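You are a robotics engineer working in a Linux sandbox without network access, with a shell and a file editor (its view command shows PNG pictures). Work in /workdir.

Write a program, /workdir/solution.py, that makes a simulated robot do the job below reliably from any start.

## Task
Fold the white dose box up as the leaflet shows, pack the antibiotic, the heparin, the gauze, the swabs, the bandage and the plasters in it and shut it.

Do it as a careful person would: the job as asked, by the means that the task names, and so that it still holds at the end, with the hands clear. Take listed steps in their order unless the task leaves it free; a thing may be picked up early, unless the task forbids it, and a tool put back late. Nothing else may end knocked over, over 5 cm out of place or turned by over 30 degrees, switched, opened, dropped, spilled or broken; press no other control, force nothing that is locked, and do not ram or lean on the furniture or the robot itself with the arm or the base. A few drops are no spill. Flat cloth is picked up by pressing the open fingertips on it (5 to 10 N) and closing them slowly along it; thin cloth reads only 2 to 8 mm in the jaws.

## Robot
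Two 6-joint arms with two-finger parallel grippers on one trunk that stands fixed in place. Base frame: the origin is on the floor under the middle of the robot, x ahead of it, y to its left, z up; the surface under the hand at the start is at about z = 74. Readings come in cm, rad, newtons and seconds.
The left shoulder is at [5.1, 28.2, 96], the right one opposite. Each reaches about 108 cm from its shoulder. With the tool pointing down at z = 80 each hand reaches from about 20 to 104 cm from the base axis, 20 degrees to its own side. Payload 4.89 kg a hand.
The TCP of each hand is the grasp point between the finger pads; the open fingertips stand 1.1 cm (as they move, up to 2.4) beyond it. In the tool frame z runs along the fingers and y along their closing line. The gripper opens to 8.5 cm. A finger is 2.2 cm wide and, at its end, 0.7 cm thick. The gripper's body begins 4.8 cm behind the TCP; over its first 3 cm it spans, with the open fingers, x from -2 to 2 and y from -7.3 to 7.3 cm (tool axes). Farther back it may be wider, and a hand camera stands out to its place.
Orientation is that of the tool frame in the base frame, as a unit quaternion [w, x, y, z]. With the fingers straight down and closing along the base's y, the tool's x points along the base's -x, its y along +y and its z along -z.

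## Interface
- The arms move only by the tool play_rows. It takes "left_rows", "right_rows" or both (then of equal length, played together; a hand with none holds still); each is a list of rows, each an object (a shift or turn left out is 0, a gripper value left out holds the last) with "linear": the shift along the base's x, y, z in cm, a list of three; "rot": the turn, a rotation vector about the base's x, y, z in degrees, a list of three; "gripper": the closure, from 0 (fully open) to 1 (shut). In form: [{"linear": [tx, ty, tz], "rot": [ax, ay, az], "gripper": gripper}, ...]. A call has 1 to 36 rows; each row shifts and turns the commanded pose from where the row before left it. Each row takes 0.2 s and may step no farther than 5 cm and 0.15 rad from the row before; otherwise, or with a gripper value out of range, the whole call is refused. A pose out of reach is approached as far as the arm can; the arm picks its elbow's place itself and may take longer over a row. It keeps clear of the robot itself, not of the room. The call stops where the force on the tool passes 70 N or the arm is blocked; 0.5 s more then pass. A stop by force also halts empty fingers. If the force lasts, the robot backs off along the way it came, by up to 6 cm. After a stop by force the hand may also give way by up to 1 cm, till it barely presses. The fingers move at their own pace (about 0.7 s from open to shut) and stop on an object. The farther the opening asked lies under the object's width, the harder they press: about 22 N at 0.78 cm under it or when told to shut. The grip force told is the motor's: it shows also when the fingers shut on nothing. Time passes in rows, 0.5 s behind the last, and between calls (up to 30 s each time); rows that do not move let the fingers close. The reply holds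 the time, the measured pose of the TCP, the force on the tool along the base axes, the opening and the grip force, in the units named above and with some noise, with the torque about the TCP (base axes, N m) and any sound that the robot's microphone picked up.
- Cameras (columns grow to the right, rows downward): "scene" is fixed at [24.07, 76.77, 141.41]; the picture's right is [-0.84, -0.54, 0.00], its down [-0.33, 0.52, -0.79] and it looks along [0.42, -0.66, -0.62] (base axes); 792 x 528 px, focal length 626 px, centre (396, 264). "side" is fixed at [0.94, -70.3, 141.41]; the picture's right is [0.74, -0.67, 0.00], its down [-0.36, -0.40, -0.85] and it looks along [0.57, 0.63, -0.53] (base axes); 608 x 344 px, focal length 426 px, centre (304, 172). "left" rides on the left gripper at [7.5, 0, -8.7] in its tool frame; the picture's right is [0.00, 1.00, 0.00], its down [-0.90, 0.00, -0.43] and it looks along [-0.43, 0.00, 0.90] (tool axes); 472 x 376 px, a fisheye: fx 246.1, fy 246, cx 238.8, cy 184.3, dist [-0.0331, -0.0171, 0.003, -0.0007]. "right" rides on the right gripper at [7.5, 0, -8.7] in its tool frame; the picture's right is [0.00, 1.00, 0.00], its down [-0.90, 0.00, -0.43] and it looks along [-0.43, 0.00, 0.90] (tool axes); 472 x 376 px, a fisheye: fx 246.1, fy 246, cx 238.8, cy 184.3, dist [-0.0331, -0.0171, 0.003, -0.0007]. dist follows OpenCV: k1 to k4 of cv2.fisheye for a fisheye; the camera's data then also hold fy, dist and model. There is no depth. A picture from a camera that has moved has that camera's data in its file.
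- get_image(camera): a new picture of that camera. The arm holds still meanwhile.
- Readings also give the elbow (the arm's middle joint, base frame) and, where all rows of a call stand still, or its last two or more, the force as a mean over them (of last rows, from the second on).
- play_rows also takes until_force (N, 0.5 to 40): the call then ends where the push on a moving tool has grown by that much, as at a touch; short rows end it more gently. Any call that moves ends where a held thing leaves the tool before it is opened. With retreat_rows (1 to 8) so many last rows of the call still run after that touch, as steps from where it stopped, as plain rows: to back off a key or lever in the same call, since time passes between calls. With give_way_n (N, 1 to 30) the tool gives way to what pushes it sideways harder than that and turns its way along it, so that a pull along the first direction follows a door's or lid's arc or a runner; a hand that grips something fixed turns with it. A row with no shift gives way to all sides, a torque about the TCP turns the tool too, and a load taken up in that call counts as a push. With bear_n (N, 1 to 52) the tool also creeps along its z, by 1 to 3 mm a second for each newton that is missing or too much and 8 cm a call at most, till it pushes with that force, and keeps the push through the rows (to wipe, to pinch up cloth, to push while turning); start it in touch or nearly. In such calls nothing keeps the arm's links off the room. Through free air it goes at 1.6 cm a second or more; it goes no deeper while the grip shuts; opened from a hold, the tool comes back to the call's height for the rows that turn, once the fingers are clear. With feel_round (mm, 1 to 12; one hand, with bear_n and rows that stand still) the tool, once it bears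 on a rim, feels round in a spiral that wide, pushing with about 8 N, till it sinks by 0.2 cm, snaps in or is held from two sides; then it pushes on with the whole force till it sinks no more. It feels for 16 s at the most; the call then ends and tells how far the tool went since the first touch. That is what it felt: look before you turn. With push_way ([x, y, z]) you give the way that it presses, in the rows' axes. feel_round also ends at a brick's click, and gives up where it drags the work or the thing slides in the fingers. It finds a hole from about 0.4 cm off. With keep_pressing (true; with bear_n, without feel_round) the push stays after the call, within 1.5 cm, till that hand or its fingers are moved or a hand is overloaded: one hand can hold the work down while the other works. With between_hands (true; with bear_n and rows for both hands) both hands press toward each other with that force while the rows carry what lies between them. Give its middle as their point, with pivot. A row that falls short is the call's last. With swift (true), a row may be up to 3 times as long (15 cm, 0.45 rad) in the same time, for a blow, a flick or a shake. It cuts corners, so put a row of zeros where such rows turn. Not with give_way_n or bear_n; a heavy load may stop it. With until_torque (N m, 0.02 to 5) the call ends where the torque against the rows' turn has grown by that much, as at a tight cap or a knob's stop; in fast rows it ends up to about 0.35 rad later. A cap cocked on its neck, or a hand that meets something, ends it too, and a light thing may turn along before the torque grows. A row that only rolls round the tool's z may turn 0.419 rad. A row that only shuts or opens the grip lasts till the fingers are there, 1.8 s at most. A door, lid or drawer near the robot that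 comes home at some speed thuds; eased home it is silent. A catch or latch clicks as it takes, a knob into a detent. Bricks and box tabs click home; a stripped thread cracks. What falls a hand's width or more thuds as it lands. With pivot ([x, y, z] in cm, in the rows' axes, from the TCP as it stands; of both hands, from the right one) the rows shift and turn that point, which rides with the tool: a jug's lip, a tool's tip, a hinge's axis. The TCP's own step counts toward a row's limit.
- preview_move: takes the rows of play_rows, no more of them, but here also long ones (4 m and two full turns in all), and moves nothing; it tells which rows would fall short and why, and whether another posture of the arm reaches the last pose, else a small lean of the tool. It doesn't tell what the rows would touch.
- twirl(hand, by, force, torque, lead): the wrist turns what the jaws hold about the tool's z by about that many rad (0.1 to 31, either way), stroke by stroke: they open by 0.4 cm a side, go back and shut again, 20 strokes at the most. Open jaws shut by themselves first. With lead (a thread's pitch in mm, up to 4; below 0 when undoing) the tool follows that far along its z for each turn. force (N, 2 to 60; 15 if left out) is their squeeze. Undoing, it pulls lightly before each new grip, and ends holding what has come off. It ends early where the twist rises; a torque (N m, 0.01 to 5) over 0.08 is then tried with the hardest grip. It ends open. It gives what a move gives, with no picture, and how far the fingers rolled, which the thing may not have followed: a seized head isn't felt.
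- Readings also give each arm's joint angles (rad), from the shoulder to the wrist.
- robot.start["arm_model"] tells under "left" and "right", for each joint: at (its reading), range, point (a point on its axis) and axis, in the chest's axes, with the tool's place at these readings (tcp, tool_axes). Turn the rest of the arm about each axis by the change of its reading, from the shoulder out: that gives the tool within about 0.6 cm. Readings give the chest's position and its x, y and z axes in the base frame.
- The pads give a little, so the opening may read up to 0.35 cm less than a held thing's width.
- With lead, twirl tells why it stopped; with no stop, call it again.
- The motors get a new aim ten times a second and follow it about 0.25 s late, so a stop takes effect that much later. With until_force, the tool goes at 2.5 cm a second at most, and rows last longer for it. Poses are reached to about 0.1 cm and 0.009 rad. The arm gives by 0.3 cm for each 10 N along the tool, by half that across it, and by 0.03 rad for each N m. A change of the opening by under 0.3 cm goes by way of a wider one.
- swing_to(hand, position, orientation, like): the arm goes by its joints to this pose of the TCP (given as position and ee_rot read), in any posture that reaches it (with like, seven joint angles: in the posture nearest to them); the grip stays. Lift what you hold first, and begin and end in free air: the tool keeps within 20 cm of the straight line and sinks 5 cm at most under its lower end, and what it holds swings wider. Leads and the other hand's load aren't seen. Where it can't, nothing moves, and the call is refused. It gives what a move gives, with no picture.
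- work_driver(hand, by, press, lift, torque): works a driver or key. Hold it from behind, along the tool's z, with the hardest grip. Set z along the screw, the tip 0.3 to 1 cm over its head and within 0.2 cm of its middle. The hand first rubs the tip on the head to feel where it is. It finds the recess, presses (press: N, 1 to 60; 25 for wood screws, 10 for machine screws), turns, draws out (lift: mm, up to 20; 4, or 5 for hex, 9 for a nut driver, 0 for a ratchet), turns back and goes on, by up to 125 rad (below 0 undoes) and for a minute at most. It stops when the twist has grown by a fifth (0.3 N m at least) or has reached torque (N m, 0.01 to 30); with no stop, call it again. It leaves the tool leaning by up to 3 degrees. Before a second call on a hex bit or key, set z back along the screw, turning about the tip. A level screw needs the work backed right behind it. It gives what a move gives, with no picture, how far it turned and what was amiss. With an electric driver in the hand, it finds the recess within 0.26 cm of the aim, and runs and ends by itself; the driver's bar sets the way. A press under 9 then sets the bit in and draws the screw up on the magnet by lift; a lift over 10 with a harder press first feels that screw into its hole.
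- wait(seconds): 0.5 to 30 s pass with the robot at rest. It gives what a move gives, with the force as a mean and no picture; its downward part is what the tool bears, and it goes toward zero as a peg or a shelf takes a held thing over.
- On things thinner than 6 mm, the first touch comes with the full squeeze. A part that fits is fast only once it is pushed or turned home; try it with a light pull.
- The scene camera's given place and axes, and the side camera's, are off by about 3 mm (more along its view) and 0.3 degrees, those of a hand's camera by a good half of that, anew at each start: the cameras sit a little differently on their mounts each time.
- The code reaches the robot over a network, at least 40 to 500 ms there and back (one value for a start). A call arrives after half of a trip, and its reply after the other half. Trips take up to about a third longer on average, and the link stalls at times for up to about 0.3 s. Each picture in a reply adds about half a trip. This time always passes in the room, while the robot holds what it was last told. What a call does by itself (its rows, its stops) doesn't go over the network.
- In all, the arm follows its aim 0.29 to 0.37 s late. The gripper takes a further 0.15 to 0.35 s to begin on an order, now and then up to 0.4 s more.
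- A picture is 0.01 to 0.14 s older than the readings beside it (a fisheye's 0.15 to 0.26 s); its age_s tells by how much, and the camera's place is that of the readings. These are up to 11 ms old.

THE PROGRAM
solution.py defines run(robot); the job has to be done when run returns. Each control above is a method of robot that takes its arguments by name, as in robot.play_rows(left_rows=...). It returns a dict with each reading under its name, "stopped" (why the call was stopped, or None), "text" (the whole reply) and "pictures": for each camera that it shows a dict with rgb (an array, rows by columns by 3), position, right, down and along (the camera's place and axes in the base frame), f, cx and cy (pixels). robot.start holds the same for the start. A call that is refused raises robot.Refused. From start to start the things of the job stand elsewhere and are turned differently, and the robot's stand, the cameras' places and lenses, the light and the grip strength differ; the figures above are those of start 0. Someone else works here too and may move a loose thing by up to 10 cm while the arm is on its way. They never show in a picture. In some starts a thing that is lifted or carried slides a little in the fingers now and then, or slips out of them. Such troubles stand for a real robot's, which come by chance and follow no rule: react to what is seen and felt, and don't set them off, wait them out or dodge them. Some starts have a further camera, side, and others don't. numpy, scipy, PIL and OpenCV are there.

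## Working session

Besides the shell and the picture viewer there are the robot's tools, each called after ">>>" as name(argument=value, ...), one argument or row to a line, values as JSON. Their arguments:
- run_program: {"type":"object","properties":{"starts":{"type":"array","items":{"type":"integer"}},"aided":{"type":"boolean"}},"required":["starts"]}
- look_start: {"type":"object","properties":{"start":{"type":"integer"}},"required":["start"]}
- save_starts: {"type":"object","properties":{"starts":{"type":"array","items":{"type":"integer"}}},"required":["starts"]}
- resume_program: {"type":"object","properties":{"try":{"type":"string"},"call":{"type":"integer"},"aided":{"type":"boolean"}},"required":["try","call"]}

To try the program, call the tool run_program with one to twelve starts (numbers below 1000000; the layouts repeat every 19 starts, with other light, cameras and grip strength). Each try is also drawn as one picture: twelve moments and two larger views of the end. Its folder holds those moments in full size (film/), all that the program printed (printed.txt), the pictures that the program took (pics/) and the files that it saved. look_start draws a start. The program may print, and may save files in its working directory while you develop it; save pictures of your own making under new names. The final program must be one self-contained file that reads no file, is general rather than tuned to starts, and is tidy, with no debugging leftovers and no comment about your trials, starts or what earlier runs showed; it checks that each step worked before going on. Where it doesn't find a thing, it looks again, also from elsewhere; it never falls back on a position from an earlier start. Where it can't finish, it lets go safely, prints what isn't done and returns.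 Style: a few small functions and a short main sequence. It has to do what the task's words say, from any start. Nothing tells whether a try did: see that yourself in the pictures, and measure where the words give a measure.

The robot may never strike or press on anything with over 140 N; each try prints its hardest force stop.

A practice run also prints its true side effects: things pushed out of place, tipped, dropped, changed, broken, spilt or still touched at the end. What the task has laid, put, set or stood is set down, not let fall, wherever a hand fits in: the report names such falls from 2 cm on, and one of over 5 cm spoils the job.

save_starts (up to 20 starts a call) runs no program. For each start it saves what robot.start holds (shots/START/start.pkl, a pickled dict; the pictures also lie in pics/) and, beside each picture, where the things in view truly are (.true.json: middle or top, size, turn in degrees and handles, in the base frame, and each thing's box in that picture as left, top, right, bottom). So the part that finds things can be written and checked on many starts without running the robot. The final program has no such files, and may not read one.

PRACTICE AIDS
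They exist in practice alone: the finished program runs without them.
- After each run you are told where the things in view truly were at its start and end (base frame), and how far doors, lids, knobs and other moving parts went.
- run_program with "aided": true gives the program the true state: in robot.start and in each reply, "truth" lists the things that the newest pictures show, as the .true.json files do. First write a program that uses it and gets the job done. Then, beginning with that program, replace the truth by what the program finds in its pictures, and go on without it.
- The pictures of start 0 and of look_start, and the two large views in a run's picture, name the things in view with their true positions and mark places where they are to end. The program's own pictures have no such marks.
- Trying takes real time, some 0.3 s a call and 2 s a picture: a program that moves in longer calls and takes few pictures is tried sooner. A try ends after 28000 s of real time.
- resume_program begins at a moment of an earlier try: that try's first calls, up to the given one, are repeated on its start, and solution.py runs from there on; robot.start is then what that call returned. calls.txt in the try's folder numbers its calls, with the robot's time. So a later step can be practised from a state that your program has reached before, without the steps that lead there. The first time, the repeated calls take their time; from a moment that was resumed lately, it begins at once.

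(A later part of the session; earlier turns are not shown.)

```bash
cd /workdir && cat src/e_fold.py src/f_pack.py src/z_dev.py build.sh
```

```text
# ---------------------------------------------------------------- folding

def lowest_corner(turn):
    """From the middle of the fingers' end to its lowest corner or edge."""
    axes = turn.apply([U, V])
    return -(np.clip(axes[:, 2] / 0.2, -1, 1) * PAD) @ axes


def touching(point, normal, turn):
    """The pose in which the leading corner of the fingers' end lies on a face at this point."""
    axes = turn.apply([U, V])
    return point + (np.clip(axes @ normal / 0.3, -1, 1) * PAD) @ axes, turn


def pin(bot, hand, v, find, turn=UPRIGHT, force=50):
    """Hold the box down with shut fingers that lean out of the other hand's way; then find it with that hand."""
    lean = rx(-35 * HANDS[hand]) * turn
    for _ in range(3):
        bot.rise(hand, 12)
        bot.move(hand, [(vec(0, v, 12), lean), (vec(0, v, 7), lean)], 1)
        if not bot.move(hand, [(vec(0, v, 1.1), lean)], until_force=6):
            bot.hold_down(hand, force)
        find()
        if np.hypot(*(bot.tip(hand)[:2] - (0, v))) < 1.5 and bot.load(hand) > force / 2:
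            return
    raise Failed('the box cannot be held down')


def pry(bot, hand, edge, out, length, turn, rock, angle, force):
    """Lift a flat panel's edge by friction, rocking the fingertip under it. True if it stays on the finger."""
    twist = np.cross(rock, out)[2]

    def pose(point, lean=6, yaw=3):
        tilt = rz(yaw * twist) * Rot.from_rotvec(np.cross(rock, UP) * lean, degrees=True)
        return point + tilt.apply(out * PAD[0] + rock * PAD[1]), tilt * turn

    beside = edge + out * 0.7 + UP * 0.4
    arc = [beside - out * length * (1 - cs(a)[0]) + UP * (length * cs(a)[1] + (0.2 if a < 11 else 0.5))
           for a in (3.3, 6.5, 9.5, *np.arange(13.5, angle, 4))]
    bot.move(hand, [pose(beside + UP * height) for height in (7.6, 1.6, 0)], 1)
    bot.bear(hand, 5, -UP, 5)
    if bot.force(hand)[2] < 2 and bot.tip(hand)[2] < -0.2:
        bot.sync(hand)
        bot.move(hand, [pose(beside - UP * 0.35)])
    bot.bear(hand, force, -out, 9)
    bot.assume(hand, pose(beside))
    bot.move(hand, [pose(point) for point in arc[:3]] + [pose(arc[2], -28)] + [pose(point, -28, -3) for point in arc[2:]])
    bot.sync(hand)
    bot.assume(hand, (bot.tip(hand) - GIVE * bot.force(hand), bot.turn(hand)))
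    return bot.force(hand) @ out > 1.5


def crease(bot, hand, hinge, out, length, turn, rock, most, hold):
    """Raise a flat panel and bend it so far past upright that it springs back to about upright."""
    lean = Rot.from_rotvec(np.cross(rock, UP) * -28, degrees=True) * turn
    radius = length - 1.3
    for force in (16, 18, 20, 22, 20, 18):
        if pry(bot, hand, hinge + out * length, out, length, turn, rock, 47, force):
            axis = hinge + UP * CARD / 2
            rising = [(axis + out * (length * cs(a)[0] + PAD[0]) + UP * (radius - lower), lean)
                      for a, lower in ((62, 0.3), (72, 0.2), (81, 0.1), (90, 0))]
            over = [touching(axis + radius * (out * c + UP * s) + CARD / 2 * (out * s - UP * c), out * s - UP * c, lean)
                    for c, s in map(cs, np.linspace(100, most, 9))]
            bot.move(hand, rising + over, step=1.5)
            bot.wait(hold)
            bent = bot.load(hand) > 1.5
            bot.move(hand, over[::-3] + [(axis + out * 3.5 + UP * height, lean) for height in (radius, 9)])
            if bent:
                return
        else:
            bot.move(hand, [(bot.tip(hand) + UP * 3 + out, lean)])
    raise Failed('a panel does not come up')


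def fold_sides(bot):
    def find():
        locate(bot, 'left', END_MARKS, 4)

    for _ in range(3):
        bot.park('left')
        place = bot.box
        pin(bot, 'right', -1, find)
        if np.abs(bot.box.to_base(BLANK) - place.to_base(BLANK)).max() < 1.5:
            break
        make_room(bot)
    else:
        raise Failed('the blank does not stay in its place')
    for side in (1, -1):
        crease(bot, 'left', vec(side * 11.15, 1, 0), U * side, 5.35, UPRIGHT, V, 148, 5)
        find()


def fold_ear(bot, hand, side):
    """Sweep an ear round with one open finger, then pinch it against its side wall to set the crease."""
    end, wide, narrow = HANDS[hand], 5.0, 1.9
    turn, corner = rx(-15 * end) * rz(-90 * end), vec(side * 11.15, end * 9.35, 0)
    sweep = [corner + vec(side * (wide / 2 + 0.35 - 4 * cs(a)[1]), end * 4 * cs(a)[0], np.interp(a, (-45, 100), (2, 3)))
             for a in np.linspace(-45, 135, 14)]
    pinched = corner + vec(side * (CARD - narrow) / 2, -end * 3.8, 3)
    bot.move(hand, [(point, turn) for point in (sweep[0] + UP * 8, sweep[0], *sweep)], closure(wide))
    bot.move(hand, [(point, turn) for point in (*np.linspace(sweep[-1], pinched, 7)[1:], *[pinched] * 5)],
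             [closure(opening) for opening in np.linspace(wide, narrow, 7)[1:]])
    bot.move(hand, [(pinched + UP * 4, turn), (pinched + UP * 8, turn)], step=2)


def fold_front_ears(bot):
    bot.park('left')
    pin(bot, 'right', -5, lambda: locate(bot, 'left', END_MARKS, 4), force=45)
    for side in (-1, 1):
        fold_ear(bot, 'left', side)


def on_front(wall, top, inner, along):
    """The point so far along the inner wall, for these angles of the front's three creases."""
    links = ((5.3, wall), (0.7, wall + top), (along, wall + top + inner))
    return vec(0, 9.65, CARD / 2) + sum(length * vec(0, *cs(angle)) for length, angle in links)


def behind_front(wall, over):
    """The pose that pushes the front wall, at this angle, just under its top."""
    return vec(0, 9.65, CARD / 2) + 5.95 * vec(0, *cs(wall)) + rx(-20).apply((0, 1.25, -over)), rx(-20) * rz(-90)


def curl_inner_wall(bot):
    """Pry the inner wall up and bend it past upright while the front wall still lies flat."""
    def at_edge(top, inner, lean, over):
        turn = rx(lean) * rz(-90)
        return on_front(0, top, inner, 5.2) + turn.apply((-0.9 - 0.15 * cs(top + inner - lean)[1], 0, -over)), turn

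    keys = np.array([(3, 22, 10, 1.2), (12, 45, 20, 1.3), (15, 75, 32, 1.8), (17, 103, 34, 2.4)])
    curl = [at_edge(*key) for a, b in zip(keys, keys[1:]) for key in np.linspace(a, b, 4)[:3]] + [at_edge(*keys[-1])] * 5
    locate(bot, 'left', END_MARKS, 4)
    for force in (16, 17, 18, 20, 22, 18):
        if pry(bot, 'left', V * 20.85, V, 5.3, rz(-90), -U, 54, force):
            bot.move('left', [(vec(0, 22, 4), rz(-90)), (vec(0, 22.5, 1.5), rz(-90)),
                              (curl[0][0] + V * 0.8, curl[0][1])], step=1.5)
            bot.bear('left', 6, -V, 7)
            bot.assume('left', curl[0])
            bot.move('left', curl, step=1.5)
            bent = bot.force('left')[1] > 1
            bot.move('left', [(vec(0, 18.5, 4), rx(15) * rz(-90)), (vec(0, 20.5, 5), rz(-90)),
                              (vec(0, 20, 8), rx(-10) * rz(-60))], step=2)
            if bent:
                return
        else:
            bot.move('left', [(bot.tip('left') + UP * 2 + V * 3, rz(-90))])
    raise Failed('the inner wall does not come up')


def raise_front_wall(bot):
    """Lift the front wall by the inner wall to break its crease, then push it upright from behind."""
    def holding(wall, inner, along=2.0):
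        return on_front(wall, 5, inner, along), rx(wall + inner - 85)

    bot.move('left', [holding(0, 57, 8), holding(0, 57)], closure(3.5), step=2)
    bot.move('left', [holding(0, 57)] * 3, 1)
    if not 0.1 < bot.opening('left') < 0.7:
        raise Failed('the inner wall is not in the fingers')
    bot.move('left', [holding(wall, 57 - wall / 5) for wall in (7, 14, 21, 28, 35, 42, 49, 55, 55, 55)]
             + [holding(wall, 55) for wall in (45, 37, 30)], step=2)
    bot.move('left', [holding(30, 55)] * 4 + [holding(30, 55, 7)], closure(3.5), step=2)
    turn = behind_front(30, 1)[1]
    bot.move('left', [(vec(0, 20, 10), turn), (vec(0, 17.5, 1.5), turn)], 1, step=2)
    bot.move('left', [behind_front(wall, np.interp(wall, (70, 88), (1, 0.6))) for wall in (30, 40, 50, 60, 70, 80, 88, 88)], step=1)


def roll_inner_wall(bot):
    """Roll the inner wall in over the ears, push it against the front wall and hold it there."""
    def pressing(wall, top, inner, along, lean):
        turn = rx(lean) * rz(-90)
        across, normal = turn.apply(-U), vec(0, cs(wall + top + inner)[1], -cs(wall + top + inner)[0])
        return on_front(wall, top, inner, along) - 0.05 * normal + PAD[0] * across * np.clip(normal @ across / 0.15, -1, 1), turn

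    bot.move('left', [pressing(*key) for key in ((88, 8, 55, 0, -20), (88, 8, 57, 0.6, -10), (88, 8, 58, 1.4, 0),
                                                 (88, 9, 60, 2.6, 5), (88, 10, 64, 4.1, 10))], step=1)
    bot.move('left', [pressing(*key) for key in ((88, 12, 75, 4.1, 10), (88, 13, 85, 4.1, 10), (89, 16, 92, 3.6, 10),
                                                 (89, 22, 98, 3.2, 10))], until_force=25)
    for force in (10, 16, 24, 24, 30, 30):
        bot.bear('left', force, vec(0, 0.3, -0.95), 12)
        if bot.tip('left')[2] < 1.7:
            break
    else:
        raise Failed('the inner wall does not pass the ears')
    bot.bear('left', 12, V, 8, UP * (1.4 - bot.tip('left')[2]))
    bot.bear('left', 18, V, 8)
    bot.bear('left', 16, V, 5, UP * (0.9 - bot.tip('left')[2]))
    bot.hold_down('left', 25)


def seat_tabs(bot):
    """Press on the wall's top with the free hand till the tabs click into their slots."""
    turn, bot.sounds = rz(15) * ry(-48), ''
    for v in (8.8, 8.5, 9.1, 8.7):
        locate(bot, 'right', LID_MARKS, -24)
        top = vec(-9.5, v, 6.1) - lowest_corner(turn)
        way = [(vec(-13, 0, 10), turn), (top + vec(-4, 0, 2), turn), (top + vec(-1, 0, 1.2), turn), (top + UP * 0.5, turn)]
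        bot.move('right', way, 1)
        for force in (8, 16, 26, 36, 44):
            bot.bear('right', force, -UP, 7)
            if bot.sounds.count('click') >= 2:
                break
        bot.rise('right', 9)
        bot.move('right', way[1::-1])
        if bot.sounds.count('click') >= 2:
            return
    raise Failed('the tabs do not click into their slots')


def fold_front(bot):
    curl_inner_wall(bot)
    raise_front_wall(bot)
    roll_inner_wall(bot)
    seat_tabs(bot)
    bot.move('right', [(vec(0, -22, 16), UPRIGHT)])
    bot.move('left', [(bot.tip('left') + vec(0, -0.5, 1), bot.turn('left')), (bot.tip('left') + vec(0, -2, 12), rz(-90))])


def fold_back_ears(bot):
    locate(bot, 'left', RIM_MARKS, 0)
    pin(bot, 'left', 2, lambda: locate(bot, 'right', LID_MARKS, -24), rz(90), 45)
    for side in (-1, 1):
        fold_ear(bot, 'right', side)


def crease_lid(bot):
    """Turn up the lid's wings and flap while the lid can still be held on the table."""
    bot.move('right', [(vec(6, -36, 14), rx(15))])
    pin(bot, 'left', -26, lambda: locate(bot, 'right', LID_MARKS, -35, 26))
    for side in (1, -1):
        crease(bot, 'right', vec(side * 10.75, -26, 0), U * side, 4.55, UPRIGHT, -V, 172, 3)
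        bot.move('right', [(vec(side * 12, -36, 12), rx(28))])
        if side > 0:
            locate(bot, 'right', LID_MARKS[LID_MARKS[:, 0, 0] < 10.5], -35, 26)
    pin(bot, 'left', -19, lambda: locate(bot, 'right', edge_marks(FLAP_EDGE), -35, 26))
    crease(bot, 'right', V * -33.25, -V, 4.75, rz(90), -U, 136, 3)


def towards_lid(angle):
    return vec(0, -cs(angle)[0], cs(angle)[1])


def hold_front(bot, u):
    """Find the box, then hold it by its front wall, where the finger also guides the flap."""
    turn = rx(-15) * rz(-90)
    for _ in range(3):
        locate(bot, 'left', RIM_MARKS, 2)
        bot.move('left', [(vec(u, v, z), turn) for v, z in ((14, 16), (13, 7), (9.5, 6.6))], 1)
        bot.hold_down('left', 18)
        if abs(bot.tip('left')[2] - 5.7) < 0.7 and bot.load('left') > 10:
            return
    raise Failed('the front wall cannot be held')


def raise_back_wall(bot):
    """Swing the lid up by its near wing till the back wall stands; let go, they stay half way up."""
    def holding(angle):
        along, wing = towards_lid(angle), towards_lid(angle + 90)
        z, x = -cs(56)[0] * wing - cs(56)[1] * along, cs(56)[1] * wing - cs(56)[0] * along
        return vec(-10.75, -9.65, CARD / 2) + 15 * along + 2 * wing, Rot.from_matrix(np.c_[x, np.cross(z, x), z]) * DOWN.inv()

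    bot.rise('right', 12)
    bot.rise('left', 14)
    hold_front(bot, 7)
    point, turn = holding(0)
    bot.move('right', [(vec(-12, -34, 12), rx(15)), (point + vec(0, -3, 7), turn), (point, turn)], closure(3), step=3)
    bot.move('right', [(point, turn)] * 3, 1)
    if not 0.1 < bot.opening('right') < 0.7:
        raise Failed('the wing is not in the fingers')
    bot.move('right', [holding(angle) for angle in np.linspace(0, 93, 22)], step=2)
    bot.wait(2)
    bot.move('right', [holding(angle) for angle in np.linspace(86, 45, 8)], step=2)
    point, turn = holding(45)
    bot.move('right', [(point, turn)] * 4 + [(point + vec(-3, 3, 5), turn), (point + vec(-4, 0, 12), turn)], closure(4), step=2)
    bot.park('right')


# ---------------------------------------------------------------- packing and shutting

def put_in(bot, name):
    """Carry one pack over the wall and set it down in its place. True if it stayed in the fingers."""
    hand = pick(bot, name)
    u, v, yaw = PACKS[name][2]
    place, start = bot.box.moved(u, v, -yaw * HANDS[hand]), bot.packs[name]
    height = 7.5 if hand == 'left' else 21
    bot.move(hand, [(vec(start.x, start.y, 7.5), rz(start.yaw)),
                    (vec(min(start.x, bot.box.x + 6), start.y, height), rz(start.yaw))], step=3, frame=Frame())
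    if holds(bot, hand, name):
        bot.move(hand, [(UP * height, UPRIGHT)], step=3, frame=place)
    return holds(bot, hand, name) and set_down(bot, hand, name, place, CARD)


def lies_in_box(bot, view, name):
    place = pack_in([view], Grid.around(bot.box, 16, 0.1), name, 3.5)
    return bool(place) and np.all(np.abs(bot.box.to_local(place.origin)[:2]) < (9, 7))


def pack_box(bot):
    bot.rise('left', 14)
    for name in PACKS:
        for _ in range(4):
            hand = hand_for(bot.packs[name])
            if hand == 'right' and bot.tip('left')[1] < 25:
                bot.park('left')
            if name == next(iter(PACKS)):
                locate(bot, hand, RIM_MARKS, 0)
            done = put_in(bot, name)
            bot.rise(hand, 22)
            if lies_in_box(bot, locate(bot, hand, RIM_MARKS, 0, 34), name) and done:
                break
            find_packs(bot, [name])
        else:
            raise Failed(f'the {name} does not get into the box')


def behind_lid(wall, lid, along, lean):
    """The pose that pushes on the lid's outside, for these angles of the back wall and the lid."""
    normal = towards_lid(wall + lid - 90)
    point = vec(0, -9.65, CARD / 2) + 5.3 * towards_lid(wall) + along * towards_lid(wall + lid)
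    return touching(point + CARD / 2 * normal, normal, rx(lean))


def swing_lid(bot):
    """Push the back wall up and the lid over. False where the lid resists or the box gets away."""
    def rising(walls):
        return [behind_lid(wall, 0, np.interp(wall, (25, 70), (15, 12)), np.interp(wall, (25, 90), (62, 55))) for wall in walls]

    start, turn = rising([14])[0]
    bot.move('right', [(vec(0, -42, 12), rx(50)), (start - V * 7, turn)], 1)
    stages = [rising(np.linspace(14, 40, 6)), rising(np.linspace(45, 91, 10)),
              [behind_lid(90, lid, 12, 55 - lid / 4) for lid in np.linspace(0, 34, 6)]]
    for poses in stages + [[behind_lid(90, lid, 12, 40)] * 2 for lid in (41, 48, 56, 64, 72, 78, 84)]:
        if bot.move('right', poses, step=2) or bot.load('right') > 15 or bot.force('left')[2] < 6:
            bot.move('right', [(bot.tip('right') + vec(0, -14, 3), bot.turn('right'))], step=2)
            return False
    return True


def is_shut(bot):
    """Whether the packs are hidden and, seen low from behind, the lid does not stand over the front wall."""
    view, = bot.look({'right': (-3, -13, 26, 0)})
    level = np.isfinite(edge_offsets(view, bot.box, edge_marks(RIM_EDGE[:2], z=5.55), 0.6)).mean() > 0.6
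    return level and not any(lies_in_box(bot, view, name) for name in PACKS)


def shut_lid(bot):
    for _ in range(3):
        bot.park('right')
        hold_front(bot, 4)
        swung = swing_lid(bot)
        bot.park('left')
        if swung:
            bot.move('right', [behind_lid(90, 90, 12, 40)])
            for force in (6, 12):
                bot.bear('right', force, -UP, 10)
            bot.wait(25)
            bot.rise('right', 14)
            bot.wait(10)
            if is_shut(bot):
                bot.park('right')
                return
    raise Failed('the lid does not stay shut')


# ---------------------------------------------------------------- the job

STEPS = [
    ('find the blank', calibrate),
    ('make room', make_room),
    ('fold the sides up', fold_sides),
    ('fold the front ears in', fold_front_ears),
    ('fold the front wall and roll it in', fold_front),
    ('fold the back ears in', fold_back_ears),
    ('crease the wings and the flap', crease_lid),
    ('fold the back wall up', raise_back_wall),
    ('pack the box', pack_box),
    ('shut the lid', shut_lid),
]


def let_go(bot):
    """Set down whatever a hand holds, then take both hands up and away."""
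    for hand in HANDS:
        bot.sync(hand)
        if bot.opening(hand) > 1.5 and bot.state[hand + '_grasp_force'] > 2.5:
            bot.move(hand, [(vec(*bot.tip(hand)[:2], 0), bot.turn(hand))], until_force=4)
        if bot.opening(hand) > 0.1:
            release(bot, hand, bot.opening(hand) + 1.5)
        bot.rise(hand, 22)


def run(robot):
    bot = Bot(robot)
    for index, (_, step) in enumerate(STEPS):
        try:
            step(bot)
        except (Failed, robot.Refused) as reason:
            let_go(bot)
            print(f'Stopped: {reason}. Not done: {"; ".join(what for what, _ in STEPS[index:])}.')
            return
    print('The box is folded, packed and shut.')


# ======================= DEV HOOKS (not in the final program)
import sys, time, pickle, traceback, linecache
np.set_printoptions(precision=2, suppress=True, linewidth=250)
_LOG = open('log.txt', 'w')
def log(*a): print(*a, file=_LOG, flush=True)
_SKIP = {'call', 'move', 'move_hands', 'bear', 'hold_down', 'rise', 'wait', 'look', 'view', '_call', '_view', '_tag', '<listcomp>', '<dictcomp>', '<lambda>', '_fit', '_locate'}
def _tag():
    f = sys._getframe(1); last = ''
    while f.f_code.co_name in _SKIP:
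        if f.f_code.co_name in ('bear', 'hold_down', 'rise', 'wait', 'look'): last = '.' + f.f_code.co_name
        f = f.f_back
    return f'{f.f_code.co_name}:{f.f_lineno}{last}'
_S = {'truth': {}, 'n': 0, 'bot': None, 'new': {}}
def _note(r):
    T = {t['name'].replace('white dose box', '').strip(): t for t in (r.get('truth') or [])}
    _S['truth'].update(T); _S['new'] = T
def _true_frame():
    T = _S['new']
    if '' not in T: return None
    b = T['']; F = Frame(b['centre'][0], b['centre'][1], b['yaw'] % 360 - 180); num = 0; den = 30.
    for k, m in (('inner wall', 0), ('wall top', 0), ('lid flap', 0), ('lid', 0), ('front wall', 0), ('back wall', 0), ('left side', 1), ('right side', 1)):
        if k in T:
            q = F.to_local(T[k]['pivot'])
            if m == 0: num += -q[0] * q[1]; den += q[1] ** 2
            else: num += q[0] * q[1]; den += q[0] ** 2
    return Frame(F.x, F.y, F.yaw + np.clip(np.degrees(num / den), -.5, .5))
def _angles():
    return ' '.join(f"{''.join(w[0] for w in k.split()) if ' ' in k else k}{t['now']:.0f}" for k, t in _S['new'].items() if 'now' in t and abs(t['now']) > 1)
def _err(F):
    T = _true_frame()
    return '' if T is None else 'err(%.2f %.2f %.1f)' % (*T.to_local(F.origin)[:2], F.yaw - T.yaw)
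_call0, _view0, _fit0, _locate0, _pack0 = Bot.call, Bot.view, fit_frame, locate, pack_in
def _call(s, control, **a):
    _call0(s, control, **a); L = s.state; _note(L); _S['n'] += 1
    hs = [h for h in HANDS if h + '_rows' in a] or list(HANDS)
    extra = [l for l in L['text'].split('\n') if not l.startswith(('t:', 'stops so', 'left_', 'right_', 'chest', 'left joints', 'right joints', 'taken'))]
    extra = ' '.join(extra).replace('the force on the tool changed by as much as was asked; the commanded pose now lies on the row', 'F').replace("'s line, as far along as the tool got", '')[:170]
    f1 = lambda v: '(' + ' '.join('%.1f' % x for x in v) + ')'
    f2 = lambda v: '(' + ' '.join('%.2f' % x for x in v) + ')'
    log(f"#{_S['n']} {L['t']} {_tag()}{a.get('bear_n', '')}", ' '.join(f"{h[0]}{f2(s.tip(h))} F{f1(s.force(h))} o{L[h + '_opening']:.2f}" + (' g%.0f' % L[h + '_grasp_force'] if L[h + '_opening'] > 1 and L[h + '_grasp_force'] > 1 else '') for h in hs), '|', _err(s.box), _angles(), '!! ' + extra if extra.strip() else '')
def _view(s, hand):
    r = s.robot.get_image(camera=hand); _S['n'] += 1; _note(r)
    v = View(hand, r['pictures'][hand], s.gains.get(hand), s.mounts[hand]); s.gains[hand] = v.gains
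    T = _true_frame()
    pickle.dump(dict(hand=hand, pic=r['pictures'][hand], gains=v.gains, mount=s.mounts[hand], box=(s.box.x, s.box.y, s.box.yaw), true=T and (T.x, T.y, T.yaw), truth=_S['new'], tag=_tag(), caller=[f.name for f in traceback.extract_stack()[-6:-1]],
                     packs={k: (p.x, p.y, p.yaw) for k, p in s.packs.items()}), open(f"view_{_S['n']:04d}.pkl", 'wb'))
    return v
def _fit(views, frame, marks):
    F, q = _fit0(views, frame, marks)
    log(f"   fit #{_S['n']} {_tag()} ({F.x:.1f} {F.y:.1f} {F.yaw:.1f}) q{q:.2f} {_err(F)} {_angles()}")
    T = _true_frame()
    if DEV.get('truth') and T and marks is not FLAT_MARKS and (q < 0.45 or np.abs(T.to_local(F.origin)).max() > 0.3 or abs(F.yaw - T.yaw) > 1):
        log('   TRUTH USED'); return T, 1.0
    return F, q
def _pack(views, grid, name, slack):
    p = _pack0(views, grid, name, slack); t = _S['truth'].get(name)
    if grid.cell < 0.2 or not p:
        log(f"   pack #{_S['n']} {name}", p and '(%.1f %.1f %.0f)' % (p.x, p.y, p.yaw), p and t and 'err(%.2f %.2f %.0f)' % (p.x - t['centre'][0], p.y - t['centre'][1], wrap(p.yaw - t['yaw'])))
    return p
Bot.call, Bot.view, fit_frame, pack_in = _call, _view, _fit, _pack
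_run0 = run
def run(robot):
    _note(robot.start)
    first, last = DEV.get('first', 0), DEV.get('last', 99)
    def wrapped(what, step):
        def go(bot):
            _S['bot'] = bot
            if first and not bot.packs:
                bot.box = _true_frame() or Frame(*DEV['box'])
                bot.packs = {k: Frame(*t['centre'][:2], wrap(t['yaw'])) for k, t in _S['truth'].items() if k in PACKS}
                bot.leaflet = ROOM.x > 118; bot.table = ROOM.fill([p.origin for p in bot.packs.values()] + [bot.box.origin])
                DEV.get('setup', lambda b: None)(bot)
            log('==', what, '#%d' % _S['n'], {h: m.round(3).tolist() for h, m in bot.mounts.items()} if 'sides' in what else '')
            try: step(bot)
            except Failed as e: log('FAILED', e); raise
            except Exception: log('CRASH', traceback.format_exc()); raise
        return what, go
    STEPS[:] = [wrapped(*s) for s in STEPS[first:last]]
    _run0(robot)
    log('END', {k: (t['centre'], t.get('tilt')) for k, t in _S['truth'].items() if k in PACKS}, ' '.join(f"{k}:{t['now']:.0f}" for k, t in _S['truth'].items() if 'now' in t))
#!/bin/bash
# build.sh final | build.sh "<python that sets DEV>"
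cd /workdir
cat src/a_head.py src/b_see.py src/c_bot.py src/d_room.py src/e_fold.py src/f_pack.py > prog.py
if [ "$1" = final ]; then cp prog.py solution.py; else cat prog.py src/z_dev.py > solution.py; echo "$1" >> solution.py; fi
python3 -m py_compile solution.py && wc -l prog.py
```

```bash
cd /workdir && ./build.sh "DEV={}" && cat S.sh L.sh && ls runs | tail -5
```

```text
1100 prog.py
#!/bin/bash
# summary of a run
for d in /workdir/runs/$1_start*; do f=$d/log.txt
echo "${d##*start}: $(grep -E '^(FAILED|CRASH)' $f | cut -c1-60) pry=$(grep -c 'pry:.*bear[12][0-9]' $f) drag=$(( $(grep -c 'drag_blank.*14 ' $f)/2 )) slide=$(( $(grep -c 'slide:.*bear' $f) )) grips=$(grep -c 'set_down.*stopped' $f) tabs=$(grep -c 'seat_tabs.*bear' $f) reach=$(grep 'out of reach' $f | awk '{print $1 $3}' | tr '\n' ' ') $(python3 - $f <<'P'
import re,sys
w=[];q=[]
for l in open(sys.argv[1]):
    m=re.search(r'fit #(\d+) locate.*q([\d.]+) err\((\S+) (\S+) (\S+)\)',l)
    if m:
        n,s,u,v,y=map(float,m.groups())
        if s<0.5 or max(abs(u),abs(v))>0.35 or abs(y)>0.8: w.append('#%d q%.2f(%.1f %.1f %.1f)'%(n,s,u,v,y))
print('fits:',*w[:5])
P
) $(grep '^END' $f | grep -oE ' (lid|lid flap|back wall):[-0-9]+' | tr -d '\n')"
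done
#!/bin/bash
# L.sh run start pattern : grep the log
grep -E "$3" /workdir/runs/$1_start$2/log.txt | cut -c1-${4:-200}
045_start2
045_start3
045_start4
045_start5
045_start6
```

>>> run_program(
  starts=[4,2,3,7,8,10],
  aided=true,
)

```text
start 4: the program ran to its end; ended at 790 s after 348 calls; force stops 0; side effects: none; picture: runs/046_start4/film.png
truly, at the start (base frame, cm): white dose box middle [70.7, 14.8, 74.1], turned 171.0 degrees; antibiotic middle [94.3, 38.4, 75.1], turned 157.0 degrees; white dose box inside top [70.7, 14.6, 74.3], turned 171.0 degrees; heparin middle [57.8, 39.6, 75.0], turned 60.0 degrees; gauze middle [79.2, 48.3, 75.0], turned -103.0 degrees; swabs middle [66.9, -32.9, 75.1], turned -126.0 degrees; bandage middle [52.5, -35.7, 75.2], turned -101.0 degrees; plasters middle [78.6, -41.7, 74.9], turned 116.0 degrees; white dose box right front ear middle [59.1, 29.1, 74.1], turned to -0.0 degrees (shut 90.0, open 0.0); white dose box front wall middle [72.8, 26.9, 74.1], turned to -0.0 degrees (shut 90.0, open 0.0); white dose box wall top middle [73.2, 29.9, 74.1], turned to -0.0 degrees (shut 90.0, open 0.0); white dose box inner wall middle [73.7, 32.8, 74.1], turned to -0.0 degrees (shut 90.0, open 0.0); white dose box right lid wing middle [54.1, -7.3, 74.1], turned to 0.0 degrees (shut 90.0, open 0.0); white dose box right side middle [57.1, 17.0, 74.1], turned to 0.0 degrees (shut 90.0, open 0.0); white dose box lid flap middle [65.0, -20.2, 74.1], turned to 0.0 degrees (shut 90.0, open 0.0); white dose box lid middle [66.8, -9.0, 74.1], turned to 0.0 degrees (shut 90.0, open 0.0)
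truly, at the end (base frame, cm): white dose box middle [71.1, 7.3, 74.1], turned 178.0 degrees; antibiotic middle [72.3, 11.5, 75.4], turned 88.0 degrees; white dose box inside top [71.1, 7.1, 74.3], turned 178.0 degrees; heparin middle [71.9, 3.1, 75.3], turned -92.0 degrees; gauze middle [65.7, 10.8, 75.3], turned 178.0 degrees; swabs middle [77.7, 10.4, 75.4], turned 178.0 degrees; bandage middle [77.6, 3.5, 75.5], turned 179.0 degrees; plasters middle [65.2, 3.9, 75.2], turned 178.0 degrees; white dose box wall top middle [71.4, 16.7, 79.5], turned to 76.5 degrees (shut 90.0, open 0.0); white dose box front wall middle [71.4, 17.0, 76.8], turned to 89.6 degrees (shut 90.0, open 0.0); white dose box right front ear middle [63.2, 16.9, 76.8], turned to 89.6 degrees (shut 90.0, open 0.0); white dose box inner wall middle [71.4, 16.3, 77.0], turned to 102.5 degrees (shut 90.0, open 0.0); white dose box lid flap middle [71.4, 15.8, 77.1], turned to 87.1 degrees (shut 90.0, open 0.0); white dose box left front ear middle [79.6, 16.4, 76.8], turned to 89.6 degrees (shut 90.0, open 0.0); white dose box lid middle [71.1, 6.6, 79.4], turned to 92.7 degrees (shut 90.0, open 0.0); white dose box right lid wing middle [60.4, 7.3, 77.3], turned to 89.6 degrees (shut 90.0, open 0.0)
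truly, parts that move: white dose box right front ear turns from 90 (shut) to 0 (open) degrees: -0 at the start, -11.9 to 162 on the way, 89.6 at the end; white dose box front wall turns from 90 (shut) to 0 (open) degrees: -0 at the start, -0.1 to 90.6 on the way, 89.6 at the end; white dose box wall top turns from 90 (shut) to 0 (open) degrees: -0 at the start, -0 to 80.2 on the way, 76.5 at the end; white dose box inner wall turns from 90 (shut) to 0 (open) degrees: -0 at the start, -0 to 123.7 on the way, 102.5 at the end; white dose box right lid wing turns from 90 (shut) to 0 (open) degrees: 0 at the start, 0 to 168.3 on the way, 89.6 at the end; white dose box right side turns from 90 (shut) to 0 (open) degrees: 0 at the start, 0 to 140.4 on the way, 89.7 at the end; white dose box lid flap turns from 90 (shut) to 0 (open) degrees: 0 at the start, 0 to 138.3 on the way, 87.1 at the end; white dose box lid turns from 90 (shut) to 0 (open) degrees: 0 at the start, -1.1 to 92.7 on the way, 92.7 at the end
The box is folded, packed and shut.

start 2: the program ran to its end; ended at 765 s after 362 calls; force stops 0; side effects: none; picture: runs/046_start2/film.png
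truly, at the start (base frame, cm): white dose box middle [70.5, 3.4, 74.1], turned 161.0 degrees; antibiotic middle [64.9, 32.0, 75.1], turned -71.0 degrees; white dose box inside top [70.4, 3.2, 74.3], turned 161.0 degrees; heparin middle [79.2, 34.7, 75.0], turned 10.0 degrees; gauze middle [83.3, 26.5, 75.0], turned 154.0 degrees; swabs middle [71.4, -39.5, 75.1], turned -175.0 degrees; bandage middle [71.1, -56.7, 75.2], turned -53.0 degrees; plasters middle [90.5, -37.1, 74.9], turned 123.0 degrees; white dose box lid flap middle [58.7, -30.1, 74.1], turned to 0.0 degrees (shut 90.0, open 0.0); white dose box lid middle [62.5, -19.4, 74.1], turned to 0.0 degrees (shut 90.0, open 0.0); white dose box right lid wing middle [50.3, -15.5, 74.1], turned to 0.0 degrees (shut 90.0, open 0.0); white dose box right front ear middle [61.6, 19.5, 74.1], turned to -0.0 degrees (shut 90.0, open 0.0); white dose box right side middle [57.5, 8.0, 74.1], turned to 0.0 degrees (shut 90.0, open 0.0); white dose box left lid wing middle [74.4, -24.0, 74.1], turned to 0.0 degrees (shut 90.0, open 0.0); white dose box back wall middle [66.4, -8.3, 74.1], turned to -0.0 degrees (shut 90.0, open 0.0); white dose box right back ear middle [53.4, -3.6, 74.1], turned to 0.0 degrees (shut 90.0, open 0.0)
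truly, at the end (base frame, cm): white dose box middle [69.1, 0.9, 74.1], turned 178.0 degrees; antibiotic middle [70.1, 4.7, 75.4], turned -92.0 degrees; white dose box inside top [69.1, 0.7, 74.3], turned 178.0 degrees; heparin middle [70.0, -3.5, 75.3], turned -92.0 degrees; gauze middle [63.6, 4.3, 75.3], turned 179.0 degrees; swabs middle [75.7, 4.1, 75.4], turned 178.0 degrees; bandage middle [75.7, -3.1, 75.5], turned -1.0 degrees; plasters middle [63.2, -2.5, 75.2], turned 179.0 degrees; white dose box wall top middle [69.3, 10.2, 79.5], turned to 79.2 degrees (shut 90.0, open 0.0); white dose box front wall middle [69.4, 10.6, 76.8], turned to 89.6 degrees (shut 90.0, open 0.0); white dose box right front ear middle [61.1, 10.5, 76.8], turned to 89.6 degrees (shut 90.0, open 0.0); white dose box inner wall middle [69.3, 9.8, 77.0], turned to 99.9 degrees (shut 90.0, open 0.0); white dose box lid flap middle [69.3, 9.5, 76.6], turned to 87.7 degrees (shut 90.0, open 0.0); white dose box left front ear middle [77.6, 10.0, 76.8], turned to 89.6 degrees (shut 90.0, open 0.0); white dose box lid middle [69.1, 0.3, 79.1], turned to 92.5 degrees (shut 90.0, open 0.0); white dose box right side middle [57.9, 1.2, 76.8], turned to 89.5 degrees (shut 90.0, open 0.0)
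truly, parts that move: white dose box lid flap turns from 90 (shut) to 0 (open) degrees: 0 at the start, 0 to 137.8 on the way, 87.7 at the end; white dose box lid turns from 90 (shut) to 0 (open) degrees: 0 at the start, -1.1 to 92.5 on the way, 92.5 at the end; white dose box right lid wing turns from 90 (shut) to 0 (open) degrees: 0 at the start, 0 to 166 on the way, 89.4 at the end; white dose box right front ear turns from 90 (shut) to 0 (open) degrees: -0 at the start, -7.8 to 161.9 on the way, 89.6 at the end; white dose box right side turns from 90 (shut) to 0 (open) degrees: 0 at the start, 0 to 138.4 on the way, 89.5 at the end; white dose box left lid wing turns from 90 (shut) to 0 (open) degrees: 0 at the start, 0 to 172 on the way, 98.8 at the end; white dose box back wall turns from 90 (shut) to 0 (open) degrees: -0 at the start, -0.2 to 90.4 on the way, 89.6 at the end; white dose box right back ear turns from 90 (shut) to 0 (open) degrees: 0 at the start, -7.7 to 162.2 on the way, 89.6 at the end
The box is folded, packed and shut.

start 3: the program ran to its end; ended at 775 s after 369 calls; force stops 0; side effects: none; picture: runs/046_start3/film.png
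truly, at the start (base frame, cm): white dose box middle [73.6, 0.2, 74.1], turned -161.0 degrees; antibiotic middle [62.8, 35.3, 75.1], turned -42.0 degrees; white dose box inside top [73.6, 0.1, 74.3], turned -161.0 degrees; heparin middle [68.1, 45.8, 75.0], turned 53.0 degrees; gauze middle [98.7, 27.5, 75.0], turned -80.0 degrees; swabs middle [62.2, -50.0, 75.1], turned 105.0 degrees; bandage middle [70.8, -40.8, 75.2], turned -4.0 degrees; plasters middle [81.0, -45.1, 74.9], turned 108.0 degrees; white dose box inner wall middle [67.7, 17.5, 74.1], turned to -0.0 degrees (shut 90.0, open 0.0); white dose box wall top middle [68.6, 14.7, 74.1], turned to -0.0 degrees (shut 90.0, open 0.0); white dose box front wall middle [69.6, 11.9, 74.1], turned to -0.0 degrees (shut 90.0, open 0.0); white dose box right lid wing middle [69.3, -27.1, 74.1], turned to 0.0 degrees (shut 90.0, open 0.0); white dose box left front ear middle [82.7, 16.3, 74.1], turned to -0.0 degrees (shut 90.0, open 0.0); white dose box right back ear middle [64.5, -15.8, 74.1], turned to 0.0 degrees (shut 90.0, open 0.0); white dose box right front ear middle [56.6, 7.4, 74.1], turned to -0.0 degrees (shut 90.0, open 0.0); white dose box right side middle [60.5, -4.2, 74.1], turned to 0.0 degrees (shut 90.0, open 0.0)
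truly, at the end (base frame, cm): white dose box middle [71.0, 4.4, 74.1], turned -177.0 degrees; antibiotic middle [71.8, 8.3, 75.4], turned -87.0 degrees; white dose box inside top [71.0, 4.2, 74.3], turned -177.0 degrees; heparin middle [72.4, 0.4, 75.3], turned -87.0 degrees; gauze middle [65.2, 7.3, 75.3], turned 3.0 degrees; swabs middle [77.6, 8.2, 75.4], turned -177.0 degrees; bandage middle [77.8, 1.1, 75.5], turned 3.0 degrees; plasters middle [65.4, 0.4, 75.2], turned -177.0 degrees; white dose box wall top middle [70.6, 13.8, 79.5], turned to 79.5 degrees (shut 90.0, open 0.0); white dose box front wall middle [70.5, 14.1, 76.8], turned to 89.6 degrees (shut 90.0, open 0.0); white dose box right front ear middle [62.3, 13.3, 76.8], turned to 89.6 degrees (shut 90.0, open 0.0); white dose box inner wall middle [70.6, 13.4, 77.0], turned to 99.6 degrees (shut 90.0, open 0.0); white dose box lid flap middle [70.6, 12.9, 76.8], turned to 86.1 degrees (shut 90.0, open 0.0); white dose box left front ear middle [78.7, 14.2, 76.8], turned to 89.6 degrees (shut 90.0, open 0.0); white dose box lid middle [71.1, 3.7, 79.2], turned to 93.7 degrees (shut 90.0, open 0.0); white dose box right side middle [59.9, 3.8, 76.8], turned to 89.9 degrees (shut 90.0, open 0.0)
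truly, parts that move: white dose box inner wall turns from 90 (shut) to 0 (open) degrees: -0 at the start, -0 to 123.5 on the way, 99.6 at the end; white dose box wall top turns from 90 (shut) to 0 (open) degrees: -0 at the start, -0 to 82.6 on the way, 79.5 at the end; white dose box front wall turns from 90 (shut) to 0 (open) degrees: -0 at the start, -0.1 to 90.6 on the way, 89.6 at the end; white dose box right lid wing turns from 90 (shut) to 0 (open) degrees: 0 at the start, 0 to 168.1 on the way, 89.7 at the end; white dose box left front ear turns from 90 (shut) to 0 (open) degrees: -0 at the start, -23 to 162.3 on the way, 89.6 at the end; white dose box right back ear turns from 90 (shut) to 0 (open) degrees: 0 at the start, -7.6 to 161.3 on the way, 89.9 at the end; white dose box right front ear turns from 90 (shut) to 0 (open) degrees: -0 at the start, -7.6 to 162.2 on the way, 89.6 at the end; white dose box right side turns from 90 (shut) to 0 (open) degrees: 0 at the start, 0 to 138.3 on the way, 89.9 at the end
The box is folded, packed and shut.

start 7: the program ran to its end; ended at 796 s after 340 calls; force stops 0; side effects: none; picture: runs/046_start7/film.png
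truly, at the start (base frame, cm): white dose box middle [63.9, -2.2, 74.1], turned -173.0 degrees; antibiotic middle [50.8, 32.9, 75.1], turned 107.0 degrees; white dose box inside top [63.9, -2.3, 74.3], turned -173.0 degrees; heparin middle [59.4, 24.5, 75.0], turned 173.0 degrees; gauze middle [81.1, 27.9, 75.0], turned -100.0 degrees; swabs middle [62.1, -48.4, 75.1], turned 153.0 degrees; bandage middle [75.7, -55.9, 75.2], turned -174.0 degrees; plasters middle [78.0, -46.4, 74.9], turned 17.0 degrees; white dose box inner wall middle [61.6, 15.9, 74.1], turned to -0.0 degrees (shut 90.0, open 0.0); white dose box wall top middle [62.0, 13.0, 74.1], turned to -0.0 degrees (shut 90.0, open 0.0); white dose box right front ear middle [48.7, 8.2, 74.1], turned to -0.0 degrees (shut 90.0, open 0.0); white dose box front wall middle [62.3, 10.1, 74.1], turned to -0.0 degrees (shut 90.0, open 0.0); white dose box lid flap middle [68.5, -37.4, 74.1], turned to 0.0 degrees (shut 90.0, open 0.0); white dose box right lid wing middle [54.4, -28.1, 74.1], turned to 0.0 degrees (shut 90.0, open 0.0); white dose box lid middle [67.0, -26.1, 74.1], turned to 0.0 degrees (shut 90.0, open 0.0); white dose box right side middle [50.2, -3.9, 74.1], turned to 0.0 degrees (shut 90.0, open 0.0)
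truly, at the end (base frame, cm): white dose box middle [64.9, 0.2, 74.1], turned -177.0 degrees; antibiotic middle [65.6, 4.0, 75.4], turned 93.0 degrees; white dose box inside top [65.0, 0.0, 74.3], turned -177.0 degrees; heparin middle [65.8, -4.2, 75.3], turned 93.0 degrees; gauze middle [59.1, 3.3, 75.3], turned -177.0 degrees; swabs middle [70.9, 3.9, 75.4], turned -177.0 degrees; bandage middle [71.7, -3.1, 75.5], turned -177.0 degrees; plasters middle [59.3, -3.5, 75.2], turned 3.0 degrees; white dose box wall top middle [64.5, 9.5, 79.5], turned to 78.7 degrees (shut 90.0, open 0.0); white dose box front wall middle [64.5, 9.8, 76.8], turned to 89.6 degrees (shut 90.0, open 0.0); white dose box right front ear middle [56.3, 9.1, 76.8], turned to 89.6 degrees (shut 90.0, open 0.0); white dose box inner wall middle [64.5, 9.1, 77.0], turned to 100.4 degrees (shut 90.0, open 0.0); white dose box lid flap middle [64.5, 8.7, 77.0], turned to 86.8 degrees (shut 90.0, open 0.0); white dose box left front ear middle [72.6, 9.9, 76.7], turned to 89.6 degrees (shut 90.0, open 0.0); white dose box lid middle [65.0, -0.5, 79.3], turned to 93.0 degrees (shut 90.0, open 0.0); white dose box right lid wing middle [54.3, -0.8, 77.2], turned to 89.4 degrees (shut 90.0, open 0.0)
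truly, parts that move: white dose box inner wall turns from 90 (shut) to 0 (open) degrees: -0 at the start, -0 to 123.6 on the way, 100.4 at the end; white dose box wall top turns from 90 (shut) to 0 (open) degrees: -0 at the start, -0 to 81.7 on the way, 78.7 at the end; white dose box right front ear turns from 90 (shut) to 0 (open) degrees: -0 at the start, -9.6 to 161.9 on the way, 89.6 at the end; white dose box front wall turns from 90 (shut) to 0 (open) degrees: -0 at the start, -0.1 to 90.6 on the way, 89.6 at the end; white dose box lid flap turns from 90 (shut) to 0 (open) degrees: 0 at the start, 0 to 136.5 on the way, 86.8 at the end; white dose box right lid wing turns from 90 (shut) to 0 (open) degrees: 0 at the start, 0 to 169.8 on the way, 89.4 at the end; white dose box lid turns from 90 (shut) to 0 (open) degrees: 0 at the start, -1.1 to 93 on the way, 93 at the end; white dose box right side turns from 90 (shut) to 0 (open) degrees: 0 at the start, 0 to 139.3 on the way, 89.9 at the end
The box is folded, packed and shut.

start 8: the program ran to its end; ended at 854 s after 386 calls; force stops 0; side effects: none; picture: runs/046_start8/film.png
truly, at the start (base frame, cm): white dose box middle [65.5, 6.3, 74.1], turned 163.0 degrees; antibiotic middle [71.4, 44.8, 75.1], turned 164.0 degrees; white dose box inside top [65.5, 6.1, 74.3], turned 163.0 degrees; heparin middle [57.3, 38.1, 75.0], turned -111.0 degrees; gauze middle [85.4, 32.4, 75.0], turned 30.0 degrees; swabs middle [74.6, -35.4, 75.1], turned -111.0 degrees; bandage middle [72.0, -51.8, 75.2], turned -30.0 degrees; plasters middle [95.5, -40.9, 74.9], turned -61.0 degrees; white dose box right front ear middle [56.0, 22.1, 74.1], turned to -0.0 degrees (shut 90.0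, open 0.0); white dose box inner wall middle [71.0, 23.7, 74.1], turned to -0.0 degrees (shut 90.0, open 0.0); white dose box wall top middle [70.1, 20.9, 74.1], turned to -0.0 degrees (shut 90.0, open 0.0); white dose box front wall middle [69.2, 18.0, 74.1], turned to -0.0 degrees (shut 90.0, open 0.0); white dose box left lid wing middle [70.4, -20.9, 74.1], turned to 0.0 degrees (shut 90.0, open 0.0); white dose box lid flap middle [54.9, -27.6, 74.1], turned to 0.0 degrees (shut 90.0, open 0.0); white dose box lid middle [58.3, -16.7, 74.1], turned to 0.0 degrees (shut 90.0, open 0.0); white dose box right side middle [52.4, 10.4, 74.1], turned to 0.0 degrees (shut 90.0, open 0.0)
truly, at the end (base frame, cm): white dose box middle [66.9, 9.1, 74.1], turned -169.0 degrees; antibiotic middle [67.3, 13.2, 75.4], turned 101.0 degrees; white dose box inside top [66.9, 8.9, 74.3], turned -169.0 degrees; heparin middle [68.9, 5.2, 75.3], turned 101.0 degrees; gauze middle [60.7, 11.1, 75.3], turned 11.0 degrees; swabs middle [73.1, 13.5, 75.4], turned -170.0 degrees; bandage middle [74.3, 6.9, 75.5], turned 11.0 degrees; plasters middle [62.2, 4.4, 75.2], turned 11.0 degrees; white dose box wall top middle [65.1, 18.2, 79.5], turned to 78.1 degrees (shut 90.0, open 0.0); white dose box front wall middle [65.0, 18.6, 76.8], turned to 89.6 degrees (shut 90.0, open 0.0); white dose box right front ear middle [57.1, 16.7, 76.7], turned to 89.6 degrees (shut 90.0, open 0.0); white dose box inner wall middle [65.2, 17.9, 77.0], turned to 100.9 degrees (shut 90.0, open 0.0); white dose box lid flap middle [65.3, 17.4, 76.6], turned to 85.5 degrees (shut 90.0, open 0.0); white dose box left front ear middle [73.2, 19.8, 76.9], turned to 89.9 degrees (shut 90.0, open 0.0);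 white dose box lid middle [67.0, 8.4, 79.1], turned to 94.3 degrees (shut 90.0, open 0.0); white dose box right side middle [56.0, 6.9, 76.8], turned to 91.1 degrees (shut 90.0, open 0.0)
truly, parts that move: white dose box right front ear turns from 90 (shut) to 0 (open) degrees: -0 at the start, -11.1 to 160.6 on the way, 89.6 at the end; white dose box inner wall turns from 90 (shut) to 0 (open) degrees: -0 at the start, -0 to 123.6 on the way, 100.9 at the end; white dose box wall top turns from 90 (shut) to 0 (open) degrees: -0 at the start, -0 to 80.5 on the way, 78.1 at the end; white dose box front wall turns from 90 (shut) to 0 (open) degrees: -0 at the start, -0.1 to 90.6 on the way, 89.6 at the end; white dose box left lid wing turns from 90 (shut) to 0 (open) degrees: 0 at the start, 0 to 171.2 on the way, 98.9 at the end; white dose box lid flap turns from 90 (shut) to 0 (open) degrees: 0 at the start, 0 to 140.6 on the way, 85.5 at the end; white dose box lid turns from 90 (shut) to 0 (open) degrees: 0 at the start, -1.1 to 94.4 on the way, 94.3 at the end; white dose box right side turns from 90 (shut) to 0 (open) degrees: 0 at the start, 0 to 140 on the way, 91.1 at the end
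The box is folded, packed and shut.

start 10: the program ran to its end; ended at 286 s after 136 calls; force stops 0; side effects: none; picture: runs/046_start10/film.png
truly, at the start (base frame, cm): white dose box middle [75.5, 11.0, 74.1], turned -172.0 degrees; antibiotic middle [87.6, 37.6, 75.1], turned -130.0 degrees; white dose box inside top [75.5, 10.8, 74.3], turned -172.0 degrees; heparin middle [65.7, 42.4, 75.0], turned 109.0 degrees; gauze middle [89.8, 50.6, 75.0], turned -83.0 degrees; swabs middle [73.3, -41.8, 75.1], turned 171.0 degrees; bandage middle [89.1, -50.2, 75.2], turned -159.0 degrees; plasters middle [93.3, -35.6, 74.9], turned -121.0 degrees; white dose box right lid wing middle [66.3, -15.1, 74.1], turned to 0.0 degrees (shut 90.0, open 0.0); white dose box lid flap middle [80.5, -24.2, 74.1], turned to 0.0 degrees (shut 90.0, open 0.0); white dose box right back ear middle [63.6, -3.1, 74.1], turned to 0.0 degrees (shut 90.0, open 0.0); white dose box lid middle [78.9, -12.9, 74.1], turned to 0.0 degrees (shut 90.0, open 0.0); white dose box right front ear middle [60.1, 21.1, 74.1], turned to -0.0 degrees (shut 90.0, open 0.0); white dose box inner wall middle [72.9, 29.0, 74.1], turned to -0.0 degrees (shut 90.0, open 0.0); white dose box wall top middle [73.3, 26.1, 74.1], turned to -0.0 degrees (shut 90.0, open 0.0); white dose box front wall middle [73.7, 23.2, 74.1], turned to -0.0 degrees (shut 90.0, open 0.0)
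truly, at the end (base frame, cm): white dose box middle [70.3, 6.0, 74.1], turned -178.0 degrees; antibiotic middle [87.6, 37.6, 75.1], turned -130.0 degrees; white dose box inside top [70.4, 5.8, 74.3], turned -178.0 degrees; heparin middle [65.7, 42.4, 75.0], turned 109.0 degrees; gauze middle [89.8, 50.6, 75.0], turned -83.0 degrees; swabs middle [73.3, -41.8, 75.1], turned 171.0 degrees; bandage middle [89.1, -50.2, 75.2], turned -159.0 degrees; plasters middle [93.3, -35.6, 74.9], turned -121.0 degrees; white dose box inner wall middle [69.6, 22.8, 76.6], turned to 54.6 degrees (shut 90.0, open 0.0); white dose box back wall middle [70.9, -6.4, 74.2], turned to 0.1 degrees (shut 90.0, open 0.0); white dose box left side middle [81.8, 6.4, 76.8], turned to 82.8 degrees (shut 90.0, open 0.0); white dose box left back ear middle [82.5, -5.8, 76.8], turned to -3.7 degrees (shut 90.0, open 0.0); white dose box wall top middle [69.7, 21.3, 74.3], turned to 6.9 degrees (shut 90.0, open 0.0); white dose box right side middle [58.7, 5.5, 76.8], turned to 80.0 degrees (shut 90.0, open 0.0); white dose box right back ear middle [59.2, -6.8, 76.8], turned to -0.8 degrees (shut 90.0, open 0.0); white dose box right front ear middle [61.2, 14.9, 77.3], turned to 89.5 degrees (shut 90.0, open 0.0)
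truly, parts that move: white dose box right lid wing turns from 90 (shut) to 0 (open) degrees: 0 at the start, 0 to 0.4 on the way, 0.4 at the end; white dose box lid flap turns from 90 (shut) to 0 (open) degrees: 0 at the start, 0 to 0.1 on the way, 0.1 at the end; white dose box right back ear turns from 90 (shut) to 0 (open) degrees: 0 at the start, -5.8 to 1.3 on the way, -0.8 at the end; white dose box lid turns from 90 (shut) to 0 (open) degrees: 0 at the start, -0.4 to 0 on the way, -0.4 at the end; white dose box right front ear turns from 90 (shut) to 0 (open) degrees: -0 at the start, -5.8 to 168 on the way, 89.5 at the end; white dose box inner wall turns from 90 (shut) to 0 (open) degrees: -0 at the start, -0 to 106.7 on the way, 54.6 at the end; white dose box wall top turns from 90 (shut) to 0 (open) degrees: -0 at the start, -0 to 20.1 on the way, 6.9 at the end; white dose box front wall turns from 90 (shut) to 0 (open) degrees: -0 at the start, -0.1 to 3.2 on the way, 1 at the end
Stopped: the inner wall does not come up. Not done: fold the front wall and roll it in; fold the back ears in; crease the wings and the flap; fold the back wall up; pack the box; shut the lid.
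```

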